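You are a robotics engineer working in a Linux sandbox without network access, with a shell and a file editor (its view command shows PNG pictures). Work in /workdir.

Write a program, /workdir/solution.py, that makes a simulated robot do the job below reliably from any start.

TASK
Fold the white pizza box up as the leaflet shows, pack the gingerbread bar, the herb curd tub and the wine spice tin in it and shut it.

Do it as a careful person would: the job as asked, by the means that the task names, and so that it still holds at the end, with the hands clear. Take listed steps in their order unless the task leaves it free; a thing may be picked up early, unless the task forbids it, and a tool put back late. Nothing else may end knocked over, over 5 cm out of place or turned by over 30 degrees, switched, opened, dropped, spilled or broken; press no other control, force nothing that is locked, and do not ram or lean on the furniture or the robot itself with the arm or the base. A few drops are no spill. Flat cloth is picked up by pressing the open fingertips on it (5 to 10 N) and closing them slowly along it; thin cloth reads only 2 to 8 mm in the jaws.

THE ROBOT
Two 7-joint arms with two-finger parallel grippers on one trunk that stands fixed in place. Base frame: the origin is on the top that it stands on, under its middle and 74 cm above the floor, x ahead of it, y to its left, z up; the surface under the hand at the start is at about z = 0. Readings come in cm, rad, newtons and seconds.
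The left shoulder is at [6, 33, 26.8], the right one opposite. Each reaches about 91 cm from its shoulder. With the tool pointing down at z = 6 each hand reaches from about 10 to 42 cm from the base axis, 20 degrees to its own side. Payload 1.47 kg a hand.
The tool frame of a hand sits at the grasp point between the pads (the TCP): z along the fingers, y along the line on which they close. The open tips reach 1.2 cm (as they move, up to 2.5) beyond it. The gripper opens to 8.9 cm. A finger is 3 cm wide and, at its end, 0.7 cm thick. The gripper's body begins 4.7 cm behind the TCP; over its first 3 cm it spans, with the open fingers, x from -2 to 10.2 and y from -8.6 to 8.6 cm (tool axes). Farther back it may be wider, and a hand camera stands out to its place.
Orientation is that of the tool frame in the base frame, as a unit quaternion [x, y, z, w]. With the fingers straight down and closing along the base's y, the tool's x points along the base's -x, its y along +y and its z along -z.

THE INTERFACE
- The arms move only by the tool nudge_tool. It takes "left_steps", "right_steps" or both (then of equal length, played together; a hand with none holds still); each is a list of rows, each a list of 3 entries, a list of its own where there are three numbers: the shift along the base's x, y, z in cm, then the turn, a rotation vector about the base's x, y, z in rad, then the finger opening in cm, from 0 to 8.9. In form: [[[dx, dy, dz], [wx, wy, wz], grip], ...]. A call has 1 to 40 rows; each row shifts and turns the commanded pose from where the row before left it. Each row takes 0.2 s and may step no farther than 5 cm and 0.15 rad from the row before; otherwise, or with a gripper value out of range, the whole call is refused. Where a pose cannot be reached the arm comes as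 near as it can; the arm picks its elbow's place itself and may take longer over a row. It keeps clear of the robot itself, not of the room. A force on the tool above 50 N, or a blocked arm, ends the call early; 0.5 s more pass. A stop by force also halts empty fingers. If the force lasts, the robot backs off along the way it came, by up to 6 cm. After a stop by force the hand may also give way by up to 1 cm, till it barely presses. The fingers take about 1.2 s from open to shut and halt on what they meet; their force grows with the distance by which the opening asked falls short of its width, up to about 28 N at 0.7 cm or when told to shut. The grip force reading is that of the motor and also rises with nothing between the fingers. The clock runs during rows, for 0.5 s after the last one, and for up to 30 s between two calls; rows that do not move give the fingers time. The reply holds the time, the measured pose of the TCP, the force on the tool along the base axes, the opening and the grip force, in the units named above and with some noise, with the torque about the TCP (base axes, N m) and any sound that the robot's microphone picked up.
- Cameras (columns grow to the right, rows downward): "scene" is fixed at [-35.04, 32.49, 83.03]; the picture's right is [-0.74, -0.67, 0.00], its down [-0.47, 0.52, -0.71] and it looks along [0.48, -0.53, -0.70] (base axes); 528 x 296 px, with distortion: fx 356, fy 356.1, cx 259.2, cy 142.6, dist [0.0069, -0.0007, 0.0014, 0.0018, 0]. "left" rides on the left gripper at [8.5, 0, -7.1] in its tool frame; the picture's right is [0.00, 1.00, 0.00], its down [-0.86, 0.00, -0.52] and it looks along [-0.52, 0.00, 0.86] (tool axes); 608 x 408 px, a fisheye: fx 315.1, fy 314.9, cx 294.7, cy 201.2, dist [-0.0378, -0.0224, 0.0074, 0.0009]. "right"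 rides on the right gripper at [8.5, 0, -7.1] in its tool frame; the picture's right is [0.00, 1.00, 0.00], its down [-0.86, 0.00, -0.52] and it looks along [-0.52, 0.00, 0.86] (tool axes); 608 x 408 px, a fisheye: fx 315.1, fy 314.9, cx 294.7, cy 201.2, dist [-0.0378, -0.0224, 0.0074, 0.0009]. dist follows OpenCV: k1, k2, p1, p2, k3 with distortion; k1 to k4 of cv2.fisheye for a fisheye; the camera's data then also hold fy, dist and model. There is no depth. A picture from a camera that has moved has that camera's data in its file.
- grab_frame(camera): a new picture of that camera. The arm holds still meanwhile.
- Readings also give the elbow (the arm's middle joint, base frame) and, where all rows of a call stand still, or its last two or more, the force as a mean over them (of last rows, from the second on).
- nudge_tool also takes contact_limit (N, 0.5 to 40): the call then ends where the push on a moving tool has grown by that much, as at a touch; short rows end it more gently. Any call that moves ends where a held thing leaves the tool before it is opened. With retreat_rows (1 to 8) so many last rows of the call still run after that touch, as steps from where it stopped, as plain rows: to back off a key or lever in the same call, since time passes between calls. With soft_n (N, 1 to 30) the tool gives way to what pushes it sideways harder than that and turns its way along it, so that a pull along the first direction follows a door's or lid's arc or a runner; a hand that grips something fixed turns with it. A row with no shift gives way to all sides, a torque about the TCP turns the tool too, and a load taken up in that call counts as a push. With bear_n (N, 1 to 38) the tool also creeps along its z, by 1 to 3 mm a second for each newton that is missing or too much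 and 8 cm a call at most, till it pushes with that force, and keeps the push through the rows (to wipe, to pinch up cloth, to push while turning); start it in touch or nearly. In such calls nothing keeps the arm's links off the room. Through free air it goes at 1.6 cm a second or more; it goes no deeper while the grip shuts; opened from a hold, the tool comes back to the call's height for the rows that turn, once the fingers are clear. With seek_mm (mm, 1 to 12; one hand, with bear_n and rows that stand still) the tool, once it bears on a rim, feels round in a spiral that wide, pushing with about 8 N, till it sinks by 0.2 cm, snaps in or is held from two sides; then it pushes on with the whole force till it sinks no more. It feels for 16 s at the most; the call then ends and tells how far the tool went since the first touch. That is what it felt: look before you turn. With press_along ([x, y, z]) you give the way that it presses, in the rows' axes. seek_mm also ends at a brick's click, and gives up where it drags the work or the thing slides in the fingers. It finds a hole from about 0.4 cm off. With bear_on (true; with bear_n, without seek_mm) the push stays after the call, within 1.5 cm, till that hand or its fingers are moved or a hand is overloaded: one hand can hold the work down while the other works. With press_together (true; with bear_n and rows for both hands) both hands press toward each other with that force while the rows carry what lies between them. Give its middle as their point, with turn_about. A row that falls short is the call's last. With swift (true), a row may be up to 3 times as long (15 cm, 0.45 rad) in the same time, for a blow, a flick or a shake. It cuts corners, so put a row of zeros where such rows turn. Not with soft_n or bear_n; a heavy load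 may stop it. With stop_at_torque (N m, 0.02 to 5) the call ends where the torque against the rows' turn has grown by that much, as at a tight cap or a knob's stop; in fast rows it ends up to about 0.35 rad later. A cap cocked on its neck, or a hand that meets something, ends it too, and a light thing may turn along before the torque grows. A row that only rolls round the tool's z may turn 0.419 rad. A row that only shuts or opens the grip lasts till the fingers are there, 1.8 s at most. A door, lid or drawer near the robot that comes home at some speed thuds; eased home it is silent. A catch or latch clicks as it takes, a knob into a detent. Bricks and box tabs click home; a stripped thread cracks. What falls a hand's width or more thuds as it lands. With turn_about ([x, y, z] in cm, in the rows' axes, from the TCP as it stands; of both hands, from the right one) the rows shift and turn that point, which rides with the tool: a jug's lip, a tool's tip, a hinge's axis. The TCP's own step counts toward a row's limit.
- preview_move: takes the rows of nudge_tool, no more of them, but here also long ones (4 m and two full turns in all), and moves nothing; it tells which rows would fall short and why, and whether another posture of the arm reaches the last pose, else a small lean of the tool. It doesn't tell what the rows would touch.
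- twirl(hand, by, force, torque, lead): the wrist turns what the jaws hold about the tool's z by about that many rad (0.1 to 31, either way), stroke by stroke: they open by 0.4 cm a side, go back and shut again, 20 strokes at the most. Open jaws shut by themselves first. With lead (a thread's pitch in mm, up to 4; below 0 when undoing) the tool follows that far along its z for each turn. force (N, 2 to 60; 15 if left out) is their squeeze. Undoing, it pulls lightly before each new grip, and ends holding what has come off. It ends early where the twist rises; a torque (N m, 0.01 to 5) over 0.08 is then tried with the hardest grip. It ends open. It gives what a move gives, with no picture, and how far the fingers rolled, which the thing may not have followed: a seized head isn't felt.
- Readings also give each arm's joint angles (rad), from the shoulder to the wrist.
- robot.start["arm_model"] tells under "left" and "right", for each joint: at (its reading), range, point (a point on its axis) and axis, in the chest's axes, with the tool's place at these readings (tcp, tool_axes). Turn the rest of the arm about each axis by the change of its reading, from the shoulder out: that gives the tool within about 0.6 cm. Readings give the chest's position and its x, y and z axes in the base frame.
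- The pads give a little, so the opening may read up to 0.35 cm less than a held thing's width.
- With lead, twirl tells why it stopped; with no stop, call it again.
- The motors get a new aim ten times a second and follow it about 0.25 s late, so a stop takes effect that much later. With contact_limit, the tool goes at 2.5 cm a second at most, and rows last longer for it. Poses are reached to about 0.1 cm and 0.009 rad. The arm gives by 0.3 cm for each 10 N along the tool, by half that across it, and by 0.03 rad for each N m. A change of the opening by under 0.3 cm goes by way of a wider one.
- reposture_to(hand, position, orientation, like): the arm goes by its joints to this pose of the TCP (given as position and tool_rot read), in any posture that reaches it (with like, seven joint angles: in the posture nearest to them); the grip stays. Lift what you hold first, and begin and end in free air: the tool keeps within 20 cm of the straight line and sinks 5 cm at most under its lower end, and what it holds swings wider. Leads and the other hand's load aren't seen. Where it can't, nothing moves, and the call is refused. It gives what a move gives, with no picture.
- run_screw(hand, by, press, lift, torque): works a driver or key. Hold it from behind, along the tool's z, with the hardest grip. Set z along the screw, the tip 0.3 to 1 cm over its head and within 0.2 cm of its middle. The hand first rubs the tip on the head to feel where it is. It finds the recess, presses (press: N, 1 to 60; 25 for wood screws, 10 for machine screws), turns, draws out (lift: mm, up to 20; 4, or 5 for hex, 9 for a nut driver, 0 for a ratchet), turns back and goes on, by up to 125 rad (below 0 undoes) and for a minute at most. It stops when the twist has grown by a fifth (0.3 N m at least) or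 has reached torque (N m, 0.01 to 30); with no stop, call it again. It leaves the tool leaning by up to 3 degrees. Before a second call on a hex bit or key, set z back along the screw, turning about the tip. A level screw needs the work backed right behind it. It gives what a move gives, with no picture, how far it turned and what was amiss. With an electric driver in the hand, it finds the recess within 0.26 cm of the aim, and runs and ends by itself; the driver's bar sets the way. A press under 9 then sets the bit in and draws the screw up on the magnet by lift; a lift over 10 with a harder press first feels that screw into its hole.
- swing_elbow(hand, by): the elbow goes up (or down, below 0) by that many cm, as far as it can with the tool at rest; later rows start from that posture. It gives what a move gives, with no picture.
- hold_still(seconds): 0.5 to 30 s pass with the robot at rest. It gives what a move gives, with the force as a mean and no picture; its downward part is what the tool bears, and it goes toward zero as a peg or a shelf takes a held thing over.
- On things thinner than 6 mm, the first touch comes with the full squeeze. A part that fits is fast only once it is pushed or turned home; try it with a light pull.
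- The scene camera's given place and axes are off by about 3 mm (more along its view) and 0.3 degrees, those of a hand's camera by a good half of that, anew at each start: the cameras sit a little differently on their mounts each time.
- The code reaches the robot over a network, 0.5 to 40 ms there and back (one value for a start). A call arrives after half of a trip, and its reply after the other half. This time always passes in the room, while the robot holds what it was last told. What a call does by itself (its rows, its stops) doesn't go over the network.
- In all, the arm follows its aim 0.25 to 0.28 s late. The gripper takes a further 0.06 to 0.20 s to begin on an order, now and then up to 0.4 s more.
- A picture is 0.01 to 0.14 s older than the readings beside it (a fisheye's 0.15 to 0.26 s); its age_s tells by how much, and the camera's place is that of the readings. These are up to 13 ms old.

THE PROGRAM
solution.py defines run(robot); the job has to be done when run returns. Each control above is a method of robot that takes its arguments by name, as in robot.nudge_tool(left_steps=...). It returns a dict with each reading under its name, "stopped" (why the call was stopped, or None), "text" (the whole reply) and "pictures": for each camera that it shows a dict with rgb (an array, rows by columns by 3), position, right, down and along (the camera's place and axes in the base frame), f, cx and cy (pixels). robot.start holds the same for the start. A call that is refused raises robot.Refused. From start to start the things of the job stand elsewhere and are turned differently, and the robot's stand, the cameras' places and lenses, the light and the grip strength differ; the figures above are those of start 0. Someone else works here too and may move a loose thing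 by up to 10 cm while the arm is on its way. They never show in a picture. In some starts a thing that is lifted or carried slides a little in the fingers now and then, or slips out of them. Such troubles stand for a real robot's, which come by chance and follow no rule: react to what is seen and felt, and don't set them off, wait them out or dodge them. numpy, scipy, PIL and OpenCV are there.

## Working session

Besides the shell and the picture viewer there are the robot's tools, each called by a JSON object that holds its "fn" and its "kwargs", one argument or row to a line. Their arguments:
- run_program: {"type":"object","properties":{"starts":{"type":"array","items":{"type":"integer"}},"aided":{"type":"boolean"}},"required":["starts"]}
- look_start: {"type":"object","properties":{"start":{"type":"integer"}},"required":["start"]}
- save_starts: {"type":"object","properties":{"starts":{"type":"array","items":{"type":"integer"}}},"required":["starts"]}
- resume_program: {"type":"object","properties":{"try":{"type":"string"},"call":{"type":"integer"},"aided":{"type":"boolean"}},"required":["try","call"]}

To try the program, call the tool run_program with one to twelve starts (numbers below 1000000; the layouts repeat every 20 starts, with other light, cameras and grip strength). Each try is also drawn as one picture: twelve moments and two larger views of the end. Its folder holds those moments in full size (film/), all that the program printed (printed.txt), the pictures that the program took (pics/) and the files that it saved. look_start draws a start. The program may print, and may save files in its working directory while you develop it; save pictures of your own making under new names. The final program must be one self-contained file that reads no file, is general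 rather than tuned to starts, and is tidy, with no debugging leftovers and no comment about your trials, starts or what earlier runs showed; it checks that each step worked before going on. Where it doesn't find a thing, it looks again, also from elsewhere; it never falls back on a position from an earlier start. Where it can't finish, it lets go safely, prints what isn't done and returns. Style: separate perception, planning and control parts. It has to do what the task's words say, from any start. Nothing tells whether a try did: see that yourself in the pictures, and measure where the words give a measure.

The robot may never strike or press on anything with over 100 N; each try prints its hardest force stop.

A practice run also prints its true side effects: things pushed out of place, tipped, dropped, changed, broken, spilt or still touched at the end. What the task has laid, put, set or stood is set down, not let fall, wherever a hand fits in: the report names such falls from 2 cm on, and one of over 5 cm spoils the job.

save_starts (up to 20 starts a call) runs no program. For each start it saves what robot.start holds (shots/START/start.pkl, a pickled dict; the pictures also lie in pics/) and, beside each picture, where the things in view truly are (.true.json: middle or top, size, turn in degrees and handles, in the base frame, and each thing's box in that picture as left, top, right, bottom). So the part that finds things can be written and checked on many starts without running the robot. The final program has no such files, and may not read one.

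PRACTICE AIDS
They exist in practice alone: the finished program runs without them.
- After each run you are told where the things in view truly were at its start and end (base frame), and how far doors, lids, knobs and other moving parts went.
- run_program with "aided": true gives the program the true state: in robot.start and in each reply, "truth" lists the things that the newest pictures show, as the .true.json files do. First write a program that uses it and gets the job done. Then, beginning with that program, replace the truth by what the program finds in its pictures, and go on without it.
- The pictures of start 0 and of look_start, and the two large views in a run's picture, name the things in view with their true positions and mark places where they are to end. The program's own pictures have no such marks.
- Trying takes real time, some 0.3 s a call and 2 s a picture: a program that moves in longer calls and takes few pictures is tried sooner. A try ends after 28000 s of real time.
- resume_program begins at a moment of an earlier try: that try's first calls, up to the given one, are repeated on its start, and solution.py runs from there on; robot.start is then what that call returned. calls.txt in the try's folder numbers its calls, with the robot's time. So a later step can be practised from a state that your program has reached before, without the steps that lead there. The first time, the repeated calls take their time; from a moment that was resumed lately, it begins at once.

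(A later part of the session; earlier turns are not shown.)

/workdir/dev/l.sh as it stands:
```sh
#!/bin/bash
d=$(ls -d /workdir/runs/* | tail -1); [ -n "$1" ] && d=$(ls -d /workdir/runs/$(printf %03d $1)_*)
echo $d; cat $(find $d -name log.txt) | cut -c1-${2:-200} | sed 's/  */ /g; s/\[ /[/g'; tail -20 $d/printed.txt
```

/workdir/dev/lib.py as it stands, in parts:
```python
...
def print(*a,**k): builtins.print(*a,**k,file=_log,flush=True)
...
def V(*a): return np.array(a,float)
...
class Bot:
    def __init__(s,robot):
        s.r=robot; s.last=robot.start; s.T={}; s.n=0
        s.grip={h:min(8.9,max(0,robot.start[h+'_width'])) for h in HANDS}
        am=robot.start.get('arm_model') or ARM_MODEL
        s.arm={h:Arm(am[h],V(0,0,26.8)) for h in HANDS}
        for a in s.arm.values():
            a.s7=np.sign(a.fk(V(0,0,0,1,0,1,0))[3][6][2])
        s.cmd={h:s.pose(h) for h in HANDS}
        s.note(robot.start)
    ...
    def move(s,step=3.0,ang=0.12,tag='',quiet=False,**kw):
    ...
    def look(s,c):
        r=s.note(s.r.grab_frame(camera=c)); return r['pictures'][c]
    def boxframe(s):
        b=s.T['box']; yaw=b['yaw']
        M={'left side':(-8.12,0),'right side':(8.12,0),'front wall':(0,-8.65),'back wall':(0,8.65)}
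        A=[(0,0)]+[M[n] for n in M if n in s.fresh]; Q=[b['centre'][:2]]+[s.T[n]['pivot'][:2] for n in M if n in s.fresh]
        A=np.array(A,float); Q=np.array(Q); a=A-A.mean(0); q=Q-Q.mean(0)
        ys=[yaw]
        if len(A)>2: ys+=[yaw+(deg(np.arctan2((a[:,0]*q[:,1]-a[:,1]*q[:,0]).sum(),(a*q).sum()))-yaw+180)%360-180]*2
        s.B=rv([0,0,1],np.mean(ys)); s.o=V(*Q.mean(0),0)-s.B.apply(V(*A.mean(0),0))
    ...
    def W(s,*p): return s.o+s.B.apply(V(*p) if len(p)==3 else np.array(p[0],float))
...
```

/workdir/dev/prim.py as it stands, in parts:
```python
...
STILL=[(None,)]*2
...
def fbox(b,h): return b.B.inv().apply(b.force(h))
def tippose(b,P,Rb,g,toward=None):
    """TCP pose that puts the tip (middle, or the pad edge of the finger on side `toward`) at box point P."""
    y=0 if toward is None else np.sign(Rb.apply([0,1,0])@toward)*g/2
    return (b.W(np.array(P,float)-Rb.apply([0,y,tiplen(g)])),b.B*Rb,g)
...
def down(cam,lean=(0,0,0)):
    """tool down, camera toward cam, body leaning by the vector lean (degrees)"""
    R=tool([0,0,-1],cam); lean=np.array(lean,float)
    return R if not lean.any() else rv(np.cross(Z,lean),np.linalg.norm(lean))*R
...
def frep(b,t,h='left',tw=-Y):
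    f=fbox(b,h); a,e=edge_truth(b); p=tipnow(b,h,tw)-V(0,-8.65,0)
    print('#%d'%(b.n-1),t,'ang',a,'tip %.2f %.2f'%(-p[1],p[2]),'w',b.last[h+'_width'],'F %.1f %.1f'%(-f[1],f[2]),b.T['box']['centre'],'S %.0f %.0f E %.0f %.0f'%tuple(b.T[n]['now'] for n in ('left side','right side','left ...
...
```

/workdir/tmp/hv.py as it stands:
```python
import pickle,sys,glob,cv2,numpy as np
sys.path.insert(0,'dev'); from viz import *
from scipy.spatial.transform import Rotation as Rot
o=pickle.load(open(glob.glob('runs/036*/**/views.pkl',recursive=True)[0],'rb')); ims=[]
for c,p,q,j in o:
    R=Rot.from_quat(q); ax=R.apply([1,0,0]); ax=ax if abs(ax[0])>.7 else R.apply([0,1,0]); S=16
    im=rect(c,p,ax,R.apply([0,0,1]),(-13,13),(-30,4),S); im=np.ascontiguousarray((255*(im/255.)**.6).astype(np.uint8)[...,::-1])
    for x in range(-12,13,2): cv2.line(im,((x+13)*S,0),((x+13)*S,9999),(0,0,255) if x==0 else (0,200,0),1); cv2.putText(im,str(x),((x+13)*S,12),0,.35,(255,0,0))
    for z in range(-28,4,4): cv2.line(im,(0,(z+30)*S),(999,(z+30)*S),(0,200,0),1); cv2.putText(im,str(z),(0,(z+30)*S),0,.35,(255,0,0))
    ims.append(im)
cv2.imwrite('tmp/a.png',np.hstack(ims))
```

View /workdir/tmp/a.png

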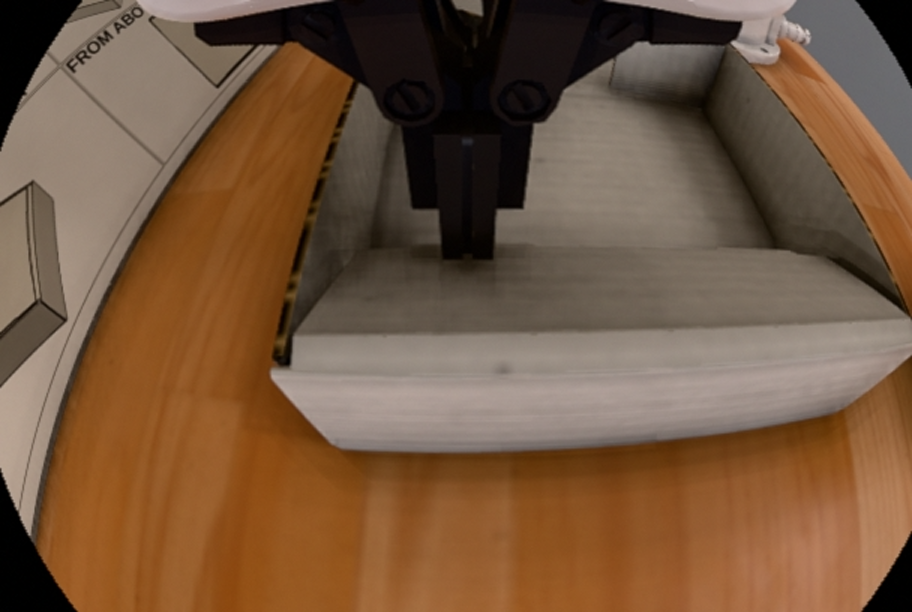

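```bash
cd /workdir; sed -i 's/s.r=robot; s.last=robot.start; s.T={}; s.n=0/s.r=robot; s.last=robot.start; s.T={}; s.n=0; s.B=Rot.identity(); s.o=V(0,0,0)/' dev/lib.py; sed -n '/^def run/,$p' solution.py > tmp/run.py; cat dev/lib.py dev/prim.py tmp/run.py > solution.py; sed -i 's/036/037/' tmp/hv.py
```

```text
(no output)
```

{"fn": "resume_program", "kwargs": {
  "try": "036_start1",
  "call": 0,
  "aided": true
}}

```text
refused: call: 1 to 5 in that try
```

```bash
cd /workdir; dev/l.sh; python3 tmp/hv.py
```

```text
/workdir/runs/036_start1
#3 repost right e 0.000 [0.62 -0.7 0.02 2.9 0.02 0.94 0.62]
#4 repost left e 0.000 [0.96 -0.3 0.06 2.25 0.02 1.19 2.58]
Traceback (most recent call last):
  File "solution.py", line 437, in run
    b.move(left=[(V(26,-2,24),down(Y,Y*35))])
    ~~~~~~^^^^^^^^^^^^^^^^^^^^^^^^^^^^^^^^^^^
  File "solution.py", line 106, in move
    if not quiet or bad or 'heard' in s.last['text'] or 'click' in s.last['text']: print(f'#{s.n-1} {tag} {h[0]}',s.inbox(h),'e%.2f'%np.linalg.norm(s.pose(h)[0]-v[1][0]),'F',np.round(s.B.inv().apply(s.force(h)),1),'w',s.last[h+'_width'],'| o',np.round(s.B.inv().apply(s.force(HANDS[h=='left'])),0),'STOP' if s.last['stopped'] else '',[e[:130] for e in s.extra() if 'as much as was asked' not in e and 'stops so far' not in e] or '')
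                                                                                                                  ~~~~~~~^^^
  File "solution.py", line 130, in inbox
    def inbox(s,h): return s.B.inv().apply(s.pose(h)[0]-s.o)
                           ^^^
AttributeError: 'Bot' object has no attribute 'B'Traceback (most recent call last):
  File "/workdir/tmp/hv.py", line 4, in <module>
    o=pickle.load(open(glob.glob('runs/037*/**/views.pkl',recursive=True)[0],'rb')); ims=[]
                       ~~~~~~~~~~~~~~~~~~~~~~~~~~~~~~~~~~~~~~~~~~~~~~~~~~^^^
IndexError: list index out of range
```

{"fn": "resume_program", "kwargs": {
  "try": "036_start1",
  "call": 2,
  "aided": true
}}

```text
start 1: the program ran to its end; ended at 28 s after 11 calls; force stops 0; side effects: none; picture: runs/037_start1/film.png
truly, at the start (base frame, cm): white pizza box middle [16.6, -8.4, 0.2], turned -174.0 degrees; gingerbread bar middle [33.4, -47.8, 1.0], turned 51.0 degrees; white pizza box inside top [16.7, -8.6, 0.3], turned -174.0 degrees; herb curd tub middle [19.0, 18.1, 1.3], turned 158.0 degrees; wine spice tin middle [33.4, 19.9, 1.1], turned -19.0 degrees; leaflet middle [49.8, -11.4, 13.3], turned -93.0 degrees; white pizza box left front ear middle [26.0, 3.9, 0.2], turned to -0.0 degrees (shut 90.0, open 0.0); white pizza box left lid wing middle [28.4, -29.2, 0.2], turned to 0.0 degrees (shut 90.0, open 0.0); white pizza box left back ear middle [28.3, -18.2, 0.2], turned to 0.0 degrees (shut 90.0, open 0.0); white pizza box left side middle [27.1, -7.3, 0.2], turned to 0.0 degrees (shut 90.0, open 0.0); white pizza box lid middle [18.9, -29.9, 0.2], turned to 0.0 degrees (shut 90.0, open 0.0); white pizza box back wall middle [17.8, -19.4, 0.2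], turned to -0.0 degrees (shut 90.0, open 0.0); white pizza box lid flap middle [19.9, -39.9, 0.2], turned to 0.0 degrees (shut 90.0, open 0.0); white pizza box front wall middle [15.5, 2.6, 0.2], turned to -0.0 degrees (shut 90.0, open 0.0); white pizza box wall top middle [15.2, 5.4, 0.2], turned to -0.0 degrees (shut 90.0, open 0.0); white pizza box inner wall middle [14.9, 8.0, 0.2], turned to 0.0 degrees (shut 90.0, open 0.0)
truly, at the end (base frame, cm): white pizza box middle [16.6, -8.4, 0.2], turned -174.0 degrees; gingerbread bar middle [33.4, -47.8, 1.0], turned 51.0 degrees; white pizza box inside top [16.7, -8.6, 0.3], turned -174.0 degrees; herb curd tub middle [19.0, 18.1, 1.3], turned 158.0 degrees; wine spice tin middle [33.4, 19.9, 1.1], turned -19.0 degrees; white pizza box left back ear middle [28.3, -18.2, 0.2], turned to 0.0 degrees (shut 90.0, open 0.0); white pizza box back wall middle [17.8, -19.4, 0.2], turned to -0.0 degrees (shut 90.0, open 0.0); white pizza box left side middle [27.1, -7.3, 0.2], turned to 0.0 degrees (shut 90.0, open 0.0); white pizza box left lid wing middle [28.4, -29.2, 0.2], turned to 0.0 degrees (shut 90.0, open 0.0); white pizza box lid middle [18.9, -29.9, 0.2], turned to 0.0 degrees (shut 90.0, open 0.0); white pizza box right back ear middle [7.3, -20.4, 0.2], turned to 0.0 degrees (shut 90.0, open 0.0); white pizza box left front ear middle [26.0, 3.9, 0.2], turned to -0.0 degrees (shut 90.0, open 0.0); leaflet middle [49.8, -11.4, 13.3], turned -93.0 degrees; white pizza box right lid wing middle [9.4, -31.2, 0.2], turned to 0.0 degrees (shut 90.0, open 0.0); white pizza box right side middle [6.1, -9.5, 0.2], turned to 0.0 degrees (shut 90.0, open 0.0); white pizza box front wall middle [15.5, 2.6, 0.2], turned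 to -0.0 degrees (shut 90.0, open 0.0)
truly, parts that move: white pizza box left front ear turns from 90 (shut) to 0 (open) degrees: -0 at the start, -0 to -0 on the way, -0 at the end; white pizza box left lid wing turns from 90 (shut) to 0 (open) degrees: 0 at the start, 0 to 0 on the way, 0 at the end; white pizza box left back ear turns from 90 (shut) to 0 (open) degrees: 0 at the start, 0 to 0 on the way, 0 at the end; white pizza box left side turns from 90 (shut) to 0 (open) degrees: 0 at the start, 0 to 0 on the way, 0 at the end; white pizza box lid turns from 90 (shut) to 0 (open) degrees: 0 at the start, 0 to 0 on the way, 0 at the end; white pizza box back wall turns from 90 (shut) to 0 (open) degrees: -0 at the start, -0 to -0 on the way, -0 at the end; white pizza box lid flap turns from 90 (shut) to 0 (open) degrees: 0 at the start, 0 to 0 on the way, 0 at the end; white pizza box front wall turns from 90 (shut) to 0 (open) degrees: -0 at the start, -0 to -0 on the way, -0 at the end
```

```bash
cd /workdir; dev/l.sh | cut -c1-200; python3 tmp/hv.py
```

```text
/workdir/runs/037_start1
#3 repost right e 0.000 [0.62 -0.7 0.02 2.9 0.02 0.94 0.63]
#4 repost left e 0.000 [0.95 -0.3 0.07 2.25 0.02 1.19 2.58]
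#5 l [26.03 -1.89 24.02] e0.12 F [0.6 -0.4 0.2] w 8.87 | o [-1. -0. 0.] 
```

View /workdir/tmp/a.png

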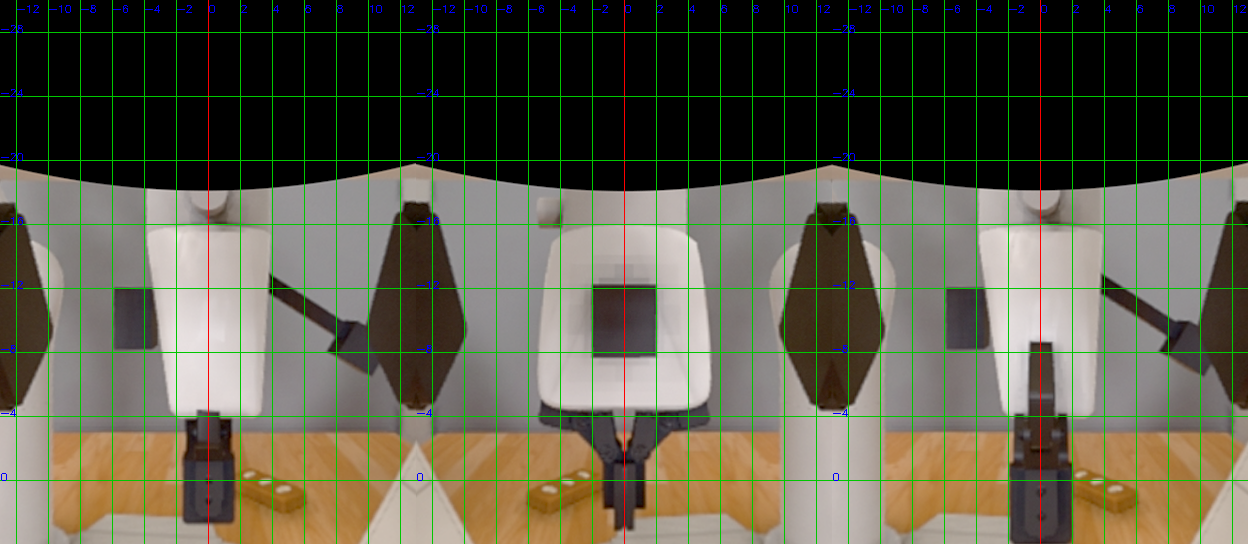

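```bash
cd /workdir
cat >> dev/prim.py <<'E'
def front2(b,x0=-4.4,L=10.35):
    out=-Y
    def P(x,z,lean=0,e=-1,X0=x0):
        R=down(-Y,out*lean-X*lean*(e<0 and x>0)); return tippose(b,V(X0,-8.65,0)+x*out+z*Z-R.apply(X)*1.5*e,R,0)
    b.move(left=[P(L+1.5,4,8)]*5+[P(L+1.5,.45,8)],quiet=True)
    b.move(left=[P(*q) for q in [(9.6,.45,8),(9,1.8,8),(8.3,3.1,8),(6.6,5.0,8),(4.3,6.4,8),(1.5,7.2,8,-1,-3),(-1,7.6,8,-1,-2)]],step=.6,quiet=True); frep(b,'up')
    if b.T['front wall']['now']<30: return
    for w in ([(-2.6,7.3,10,-1),(-3.9,6.4,12,-1),(-3.7,5.7,12,1)],[(-3.6,4.6,10,1),(-3.2,3.3,6,1)],[(-2.5,2.3,2,1)],[(-1.8,1.7,0,1)],[(-1.3,1.7,0,1)],[(-.8,1.7,0,1)],[(-.3,1.7,0,1)],[(.1,1.7,0,1)]):
        b.move(left=[P(*q,-1) for q in w]+STILL,step=.6,quiet=True); frep(b,w[-1]); print('    M',b.last['right_torque'])
        if np.linalg.norm(fbox(b,'left'))>16: break
    b.look('left')
    b.move(left=[P(*q,8,1,-1) for q in ((-2.5,2.0),(-3.5,4),(-3.5,7),(-2,10))],step=1,quiet=True); frep(b,'rest')
E
cat dev/lib.py dev/prim.py - > solution.py <<'E'
def run(robot):
    b=Bot(robot); b.look('left'); b.boxframe(); b.grip['right']=0
    b.move(left=[(b.W(-4.4,-22,10),b.B*down(-Y,-X*8-Y*8),0)],quiet=True)
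    front2(b)
E
```

```text
(no output)
```

{"fn": "resume_program", "kwargs": {
  "try": "033_start1",
  "call": 127,
  "aided": true
}}

```text
start 1: the program ran to its end; ended at 268 s after 14 calls; force stops 0; side effects: pbox is still touched; pbox left side is still touched; picture: runs/038_start1/film.png
truly, at the start (base frame, cm): white pizza box middle [16.6, -8.4, 0.2], turned -174.0 degrees; gingerbread bar middle [33.4, -47.8, 1.0], turned 51.0 degrees; white pizza box inside top [16.7, -8.6, 0.3], turned -174.0 degrees; herb curd tub middle [19.0, 18.1, 1.3], turned 158.0 degrees; wine spice tin middle [33.4, 19.9, 1.1], turned -19.0 degrees; leaflet middle [49.8, -11.4, 13.3], turned -93.0 degrees; white pizza box left front ear middle [26.0, 3.9, 0.2], turned to -0.0 degrees (shut 90.0, open 0.0); white pizza box left lid wing middle [28.4, -29.2, 0.2], turned to 0.0 degrees (shut 90.0, open 0.0); white pizza box left back ear middle [28.3, -18.2, 0.2], turned to 0.0 degrees (shut 90.0, open 0.0); white pizza box left side middle [27.1, -7.3, 0.2], turned to 0.0 degrees (shut 90.0, open 0.0); white pizza box lid middle [18.9, -29.9, 0.2], turned to 0.0 degrees (shut 90.0, open 0.0); white pizza box back wall middle [17.8, -19.4, 0.2], turned to -0.0 degrees (shut 90.0, open 0.0); white pizza box lid flap middle [19.9, -39.9, 0.2], turned to 0.0 degrees (shut 90.0, open 0.0); white pizza box front wall middle [15.5, 2.6, 0.2], turned to -0.0 degrees (shut 90.0, open 0.0); white pizza box wall top middle [15.2, 5.4, 0.2], turned to -0.0 degrees (shut 90.0, open 0.0); white pizza box inner wall middle [14.9, 8.0, 0.2], turned to 0.0 degrees (shut 90.0, open 0.0)
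truly, at the end (base frame, cm): white pizza box middle [21.1, -7.5, 0.2], turned -178.0 degrees; gingerbread bar middle [33.4, -47.8, 1.0], turned 51.0 degrees; white pizza box inside top [21.1, -7.7, 0.3], turned -178.0 degrees; herb curd tub middle [19.0, 18.1, 1.3], turned 158.0 degrees; wine spice tin middle [33.4, 19.9, 1.1], turned -19.0 degrees; white pizza box left back ear middle [26.9, -16.0, 2.6], turned to 82.3 degrees (shut 90.0, open 0.0); white pizza box back wall middle [21.6, -18.6, 0.2], turned to 0.3 degrees (shut 90.0, open 0.0); white pizza box left side middle [29.3, -7.2, 2.6], turned to 89.8 degrees (shut 90.0, open 0.0); white pizza box inner wall middle [20.8, 2.1, 6.1], turned to 34.9 degrees (shut 90.0, open 0.0); white pizza box right back ear middle [16.0, -16.4, 2.5], turned to 83.0 degrees (shut 90.0, open 0.0); white pizza box wall top middle [20.7, 4.0, 4.2], turned to 54.6 degrees (shut 90.0, open 0.0); white pizza box left front ear middle [26.1, 1.1, 2.6], turned to 87.1 degrees (shut 90.0, open 0.0); white pizza box front wall middle [20.8, 2.6, 2.0], turned to 50.9 degrees (shut 90.0, open 0.0); white pizza box right front ear middle [15.6, 0.7, 2.6], turned to 87.4 degrees (shut 90.0, open 0.0); white pizza box right side middle [13.0, -7.8, 2.6], turned to 90.1 degrees (shut 90.0, open 0.0); white pizza box lid middle [21.9, -29.1, 0.2], turned to -0.3 degrees (shut 90.0, open 0.0)
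truly, parts that move: white pizza box left front ear turns from 90 (shut) to 0 (open) degrees: -0 at the start, -0 to 90.1 on the way, 87.1 at the end; white pizza box left lid wing turns from 90 (shut) to 0 (open) degrees: 0 at the start, 0 to 0.2 on the way, 0.2 at the end; white pizza box left back ear turns from 90 (shut) to 0 (open) degrees: 0 at the start, 0 to 82.3 on the way, 82.3 at the end; white pizza box left side turns from 90 (shut) to 0 (open) degrees: 0 at the start, 0 to 89.9 on the way, 89.8 at the end; white pizza box lid turns from 90 (shut) to 0 (open) degrees: 0 at the start, -0.4 to 0 on the way, -0.3 at the end; white pizza box back wall turns from 90 (shut) to 0 (open) degrees: -0 at the start, -0 to 0.4 on the way, 0.3 at the end; white pizza box lid flap turns from 90 (shut) to 0 (open) degrees: 0 at the start, 0 to 0 on the way, 0 at the end; white pizza box front wall turns from 90 (shut) to 0 (open) degrees: -0 at the start, -0 to 90.6 on the way, 50.9 at the end
```

```bash
cd /workdir; dev/l.sh 38 260
```

```text
/workdir/runs/038_start1
#4 up ang [88. 10.1 25.1] tip 0.48 7.40 w 0.0 F 0.6 0.7 [21.0, -8.1, 0.2] S 88 86 E 89 89 
#5 (-3.7, 5.7, 12, 1) ang [90.6 47. 37.6] tip -5.08 6.12 w 0.0 F 1.8 2.0 [21.0, -8.1, 0.1] S 88 86 E 90 92 
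 M [-0.02, -0.24, -0.09]
#6 (-3.2, 3.3, 6, 1) ang [90.4 79.9 43. ] tip -4.90 3.57 w 0.0 F 0.0 2.7 [21.0, -8.1, 0.1] S 89 88 E 90 94 
 M [-0.1, -0.24, -0.09]
#7 (-2.5, 2.3, 2, 1) ang [89.9 93.2 48.3] tip -4.23 2.48 w 0.0 F -1.2 4.2 [21.0, -8.1, 0.1] S 89 90 E 90 92 
 M [-0.08, -0.25, -0.04]
#8 (-1.8, 1.7, 0, 1) ang [89.7 96.5 59.8] tip -3.58 1.87 w 0.0 F -2.6 3.7 [21.0, -8.1, 0.1] S 90 90 E 90 91 
 M [-0.06, -0.28, -0.03]
#9 (-1.3, 1.7, 0, 1) ang [88.7 96. 63.2] tip -3.29 1.87 w 0.0 F -6.7 0.3 [21.0, -8.0, 0.2] S 90 90 E 90 90 
 M [-0.07, -0.19, -0.1]
#10 (-0.8, 1.7, 0, 1) ang [88.7 95.3 64.1] tip -3.03 2.04 w 0.0 F -11.1 1.0 [21.0, -7.8, 0.2] S 90 90 E 90 90 
 M [-0.01, -0.16, -0.1]
#11 (-0.3, 1.7, 0, 1) ang [88.7 95.2 64.4] tip -2.80 2.11 w 0.0 F -13.6 0.4 [21.1, -7.7, 0.2] S 90 90 E 90 90 
 M [0.08, -0.11, -0.08]
#12 (0.1, 1.7, 0, 1) ang [88.7 94.9 64.7] tip -2.59 2.16 w 0.0 F -17.5 -0.4 [21.1, -7.5, 0.2] S 90 90 E 90 90 
 M [0.09, -0.05, -0.01]
#14 rest ang [50.9 54.6 34.9] tip -3.42 10.12 w 0.0 F 0.3 -0.3 [21.1, -7.5, 0.2] S 90 90 E 87 87 
```

```bash
cd /workdir
cat dev/lib.py dev/prim.py - > solution.py <<'E'
def run(robot):
    b=Bot(robot); b.look('left'); b.boxframe(); b.grip['right']=0; b.grip['left']=0
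    out=-Y
    def P(x,z,lean=0,e=1,X0=-1):
        R=down(-Y,out*lean); return tippose(b,V(X0,-8.65,0)+x*out+z*Z-R.apply(X)*1.5*e,R,0)
    for w in ([(-2.6,1.6),(-2.7,.8),(-2.6,.42)],[(-2.1,.42)],[(-1.6,.42)],[(-1.1,.42)],[(-.6,.42)],[(-.1,.42)],[(.4,.42)],[(.9,.42)]):
        b.move(left=[P(*q) for q in w]+STILL,step=.3,quiet=True); frep(b,w[-1])
        if np.linalg.norm(fbox(b,'left'))>26 or 'click' in b.last['text']: break
    b.look('left')
    b.move(left=[P(*q) for q in ((-2.5,.8),(-3.5,4),(-3.5,7,8),(-2,10,8))],step=1,quiet=True); frep(b,'rest')
E
```

```text
(no output)
```

{"fn": "resume_program", "kwargs": {
  "try": "038_start1",
  "call": 134,
  "aided": true
}}

```text
start 1: the program ran to its end; ended at 275 s after 11 calls; force stops 0; side effects: pbox is still touched; pbox left side is still touched; picture: runs/039_start1/film.png
truly, at the start (base frame, cm): white pizza box middle [16.6, -8.4, 0.2], turned -174.0 degrees; gingerbread bar middle [33.4, -47.8, 1.0], turned 51.0 degrees; white pizza box inside top [16.7, -8.6, 0.3], turned -174.0 degrees; herb curd tub middle [19.0, 18.1, 1.3], turned 158.0 degrees; wine spice tin middle [33.4, 19.9, 1.1], turned -19.0 degrees; leaflet middle [49.8, -11.4, 13.3], turned -93.0 degrees; white pizza box left front ear middle [26.0, 3.9, 0.2], turned to -0.0 degrees (shut 90.0, open 0.0); white pizza box left lid wing middle [28.4, -29.2, 0.2], turned to 0.0 degrees (shut 90.0, open 0.0); white pizza box left back ear middle [28.3, -18.2, 0.2], turned to 0.0 degrees (shut 90.0, open 0.0); white pizza box left side middle [27.1, -7.3, 0.2], turned to 0.0 degrees (shut 90.0, open 0.0); white pizza box lid middle [18.9, -29.9, 0.2], turned to 0.0 degrees (shut 90.0, open 0.0); white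 pizza box back wall middle [17.8, -19.4, 0.2], turned to -0.0 degrees (shut 90.0, open 0.0); white pizza box lid flap middle [19.9, -39.9, 0.2], turned to 0.0 degrees (shut 90.0, open 0.0); white pizza box front wall middle [15.5, 2.6, 0.2], turned to -0.0 degrees (shut 90.0, open 0.0); white pizza box wall top middle [15.2, 5.4, 0.2], turned to -0.0 degrees (shut 90.0, open 0.0); white pizza box inner wall middle [14.9, 8.0, 0.2], turned to 0.0 degrees (shut 90.0, open 0.0)
truly, at the end (base frame, cm): white pizza box middle [21.1, -7.1, 0.2], turned -178.0 degrees; gingerbread bar middle [33.4, -47.8, 1.0], turned 51.0 degrees; white pizza box inside top [21.1, -7.3, 0.3], turned -178.0 degrees; herb curd tub middle [19.0, 18.1, 1.3], turned 158.0 degrees; wine spice tin middle [33.4, 19.9, 1.1], turned -19.0 degrees; white pizza box left back ear middle [26.9, -15.6, 2.6], turned to 82.3 degrees (shut 90.0, open 0.0); white pizza box back wall middle [21.5, -18.2, 0.2], turned to 0.2 degrees (shut 90.0, open 0.0); white pizza box left side middle [29.2, -6.9, 2.6], turned to 89.7 degrees (shut 90.0, open 0.0); white pizza box wall top middle [20.8, 1.2, 5.0], turned to 77.6 degrees (shut 90.0, open 0.0); white pizza box right back ear middle [15.9, -16.0, 2.5], turned to 83.0 degrees (shut 90.0, open 0.0); white pizza box inner wall middle [20.8, 0.8, 2.7], turned to 101.3 degrees (shut 90.0, open 0.0); white pizza box front wall middle [20.8, 1.5, 2.6], turned to 89.6 degrees (shut 90.0, open 0.0); white pizza box right side middle [12.9, -7.4, 2.6], turned to 90.1 degrees (shut 90.0, open 0.0); white pizza box lid middle [21.8, -28.8, 0.2], turned to -0.2 degrees (shut 90.0, open 0.0); white pizza box left lid wing middle [31.4, -28.8, 0.2], turned to 0.2 degrees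 (shut 90.0, open 0.0); white pizza box right lid wing middle [12.3, -29.4, 0.2], turned to 0.0 degrees (shut 90.0, open 0.0)
truly, parts that move: white pizza box left front ear turns from 90 (shut) to 0 (open) degrees: -0 at the start, -0 to 90.1 on the way, 89.6 at the end; white pizza box left lid wing turns from 90 (shut) to 0 (open) degrees: 0 at the start, 0 to 0.2 on the way, 0.2 at the end; white pizza box left back ear turns from 90 (shut) to 0 (open) degrees: 0 at the start, 0 to 82.3 on the way, 82.3 at the end; white pizza box left side turns from 90 (shut) to 0 (open) degrees: 0 at the start, 0 to 89.9 on the way, 89.7 at the end; white pizza box lid turns from 90 (shut) to 0 (open) degrees: 0 at the start, -0.4 to 0 on the way, -0.2 at the end; white pizza box back wall turns from 90 (shut) to 0 (open) degrees: -0 at the start, -0 to 0.4 on the way, 0.2 at the end; white pizza box lid flap turns from 90 (shut) to 0 (open) degrees: 0 at the start, 0 to 0 on the way, 0 at the end; white pizza box front wall turns from 90 (shut) to 0 (open) degrees: -0 at the start, -0 to 90.6 on the way, 89.6 at the end
```

```bash
cd /workdir; dev/l.sh 39 260
```

```text
/workdir/runs/039_start1
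#2 (-2.6, 0.42) ang [89.5 96.7 60.9] tip -3.99 0.31 w 0.04 F -2.9 1.2 [21.0, -8.1, 0.2] S 90 90 E 90 90 
#3 (-2.1, 0.42) ang [88.7 96. 63.2] tip -3.73 0.33 w 0.04 F -7.8 0.8 [21.0, -7.9, 0.2] S 90 90 E 90 90 
#4 (-1.6, 0.42) ang [88.7 94.7 65.1] tip -3.46 0.31 w 0.04 F -12.0 0.6 [21.0, -7.7, 0.2] S 90 90 E 90 90 
#5 (-1.1, 0.42) ang [88.6 85.8 78.2] tip -3.05 0.44 w 0.04 F -10.4 0.3 [21.1, -7.6, 0.2] S 90 90 E 90 90 
#6 (-0.6, 0.42) ang [88.8 77.2 91.7] tip -2.62 0.50 w 0.04 F -12.5 1.1 [21.1, -7.6, 0.2] S 90 90 E 90 90 
#7 (-0.1, 0.42) ang [89.6 70. 106.5] tip -1.93 0.52 w 0.04 F -10.1 2.2 [21.1, -7.5, 0.2] S 90 90 E 90 90 
#8 (0.4, 0.42) ang [89.9 71. 109.1] tip -1.58 0.49 w 0.04 F -14.4 0.2 [21.1, -7.4, 0.2] S 90 90 E 90 90 
#9 (0.9, 0.42) ang [89.9 71.6 108.5] tip -1.20 0.49 w 0.04 F -16.1 1.0 [21.1, -7.0, 0.2] S 90 90 E 90 90 
#11 rest ang [89.6 77.6 101.3] tip -3.16 10.03 w 0.04 F 0.3 -0.2 [21.1, -7.1, 0.2] S 90 90 E 90 90 
```

```bash
cd /workdir; ls runs | tail; cat runs/039_start1/calls.txt | tail -15
```

```text
030_start1
031_start1
032_start1
033_start1
034_start1
035_start1
036_start1
037_start1
038_start1
039_start1
131 252.4 s nudge_tool
132 255.7 s nudge_tool
133 257.6 s nudge_tool
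134 259.1 s nudge_tool
135 259.1 s grab_frame
136 261.9 s nudge_tool
137 263.2 s nudge_tool
138 264.5 s nudge_tool
139 265.9 s nudge_tool
140 267.2 s nudge_tool
141 268.5 s nudge_tool
142 269.8 s nudge_tool
143 271.1 s nudge_tool
144 271.2 s grab_frame
145 274.9 s nudge_tool
```

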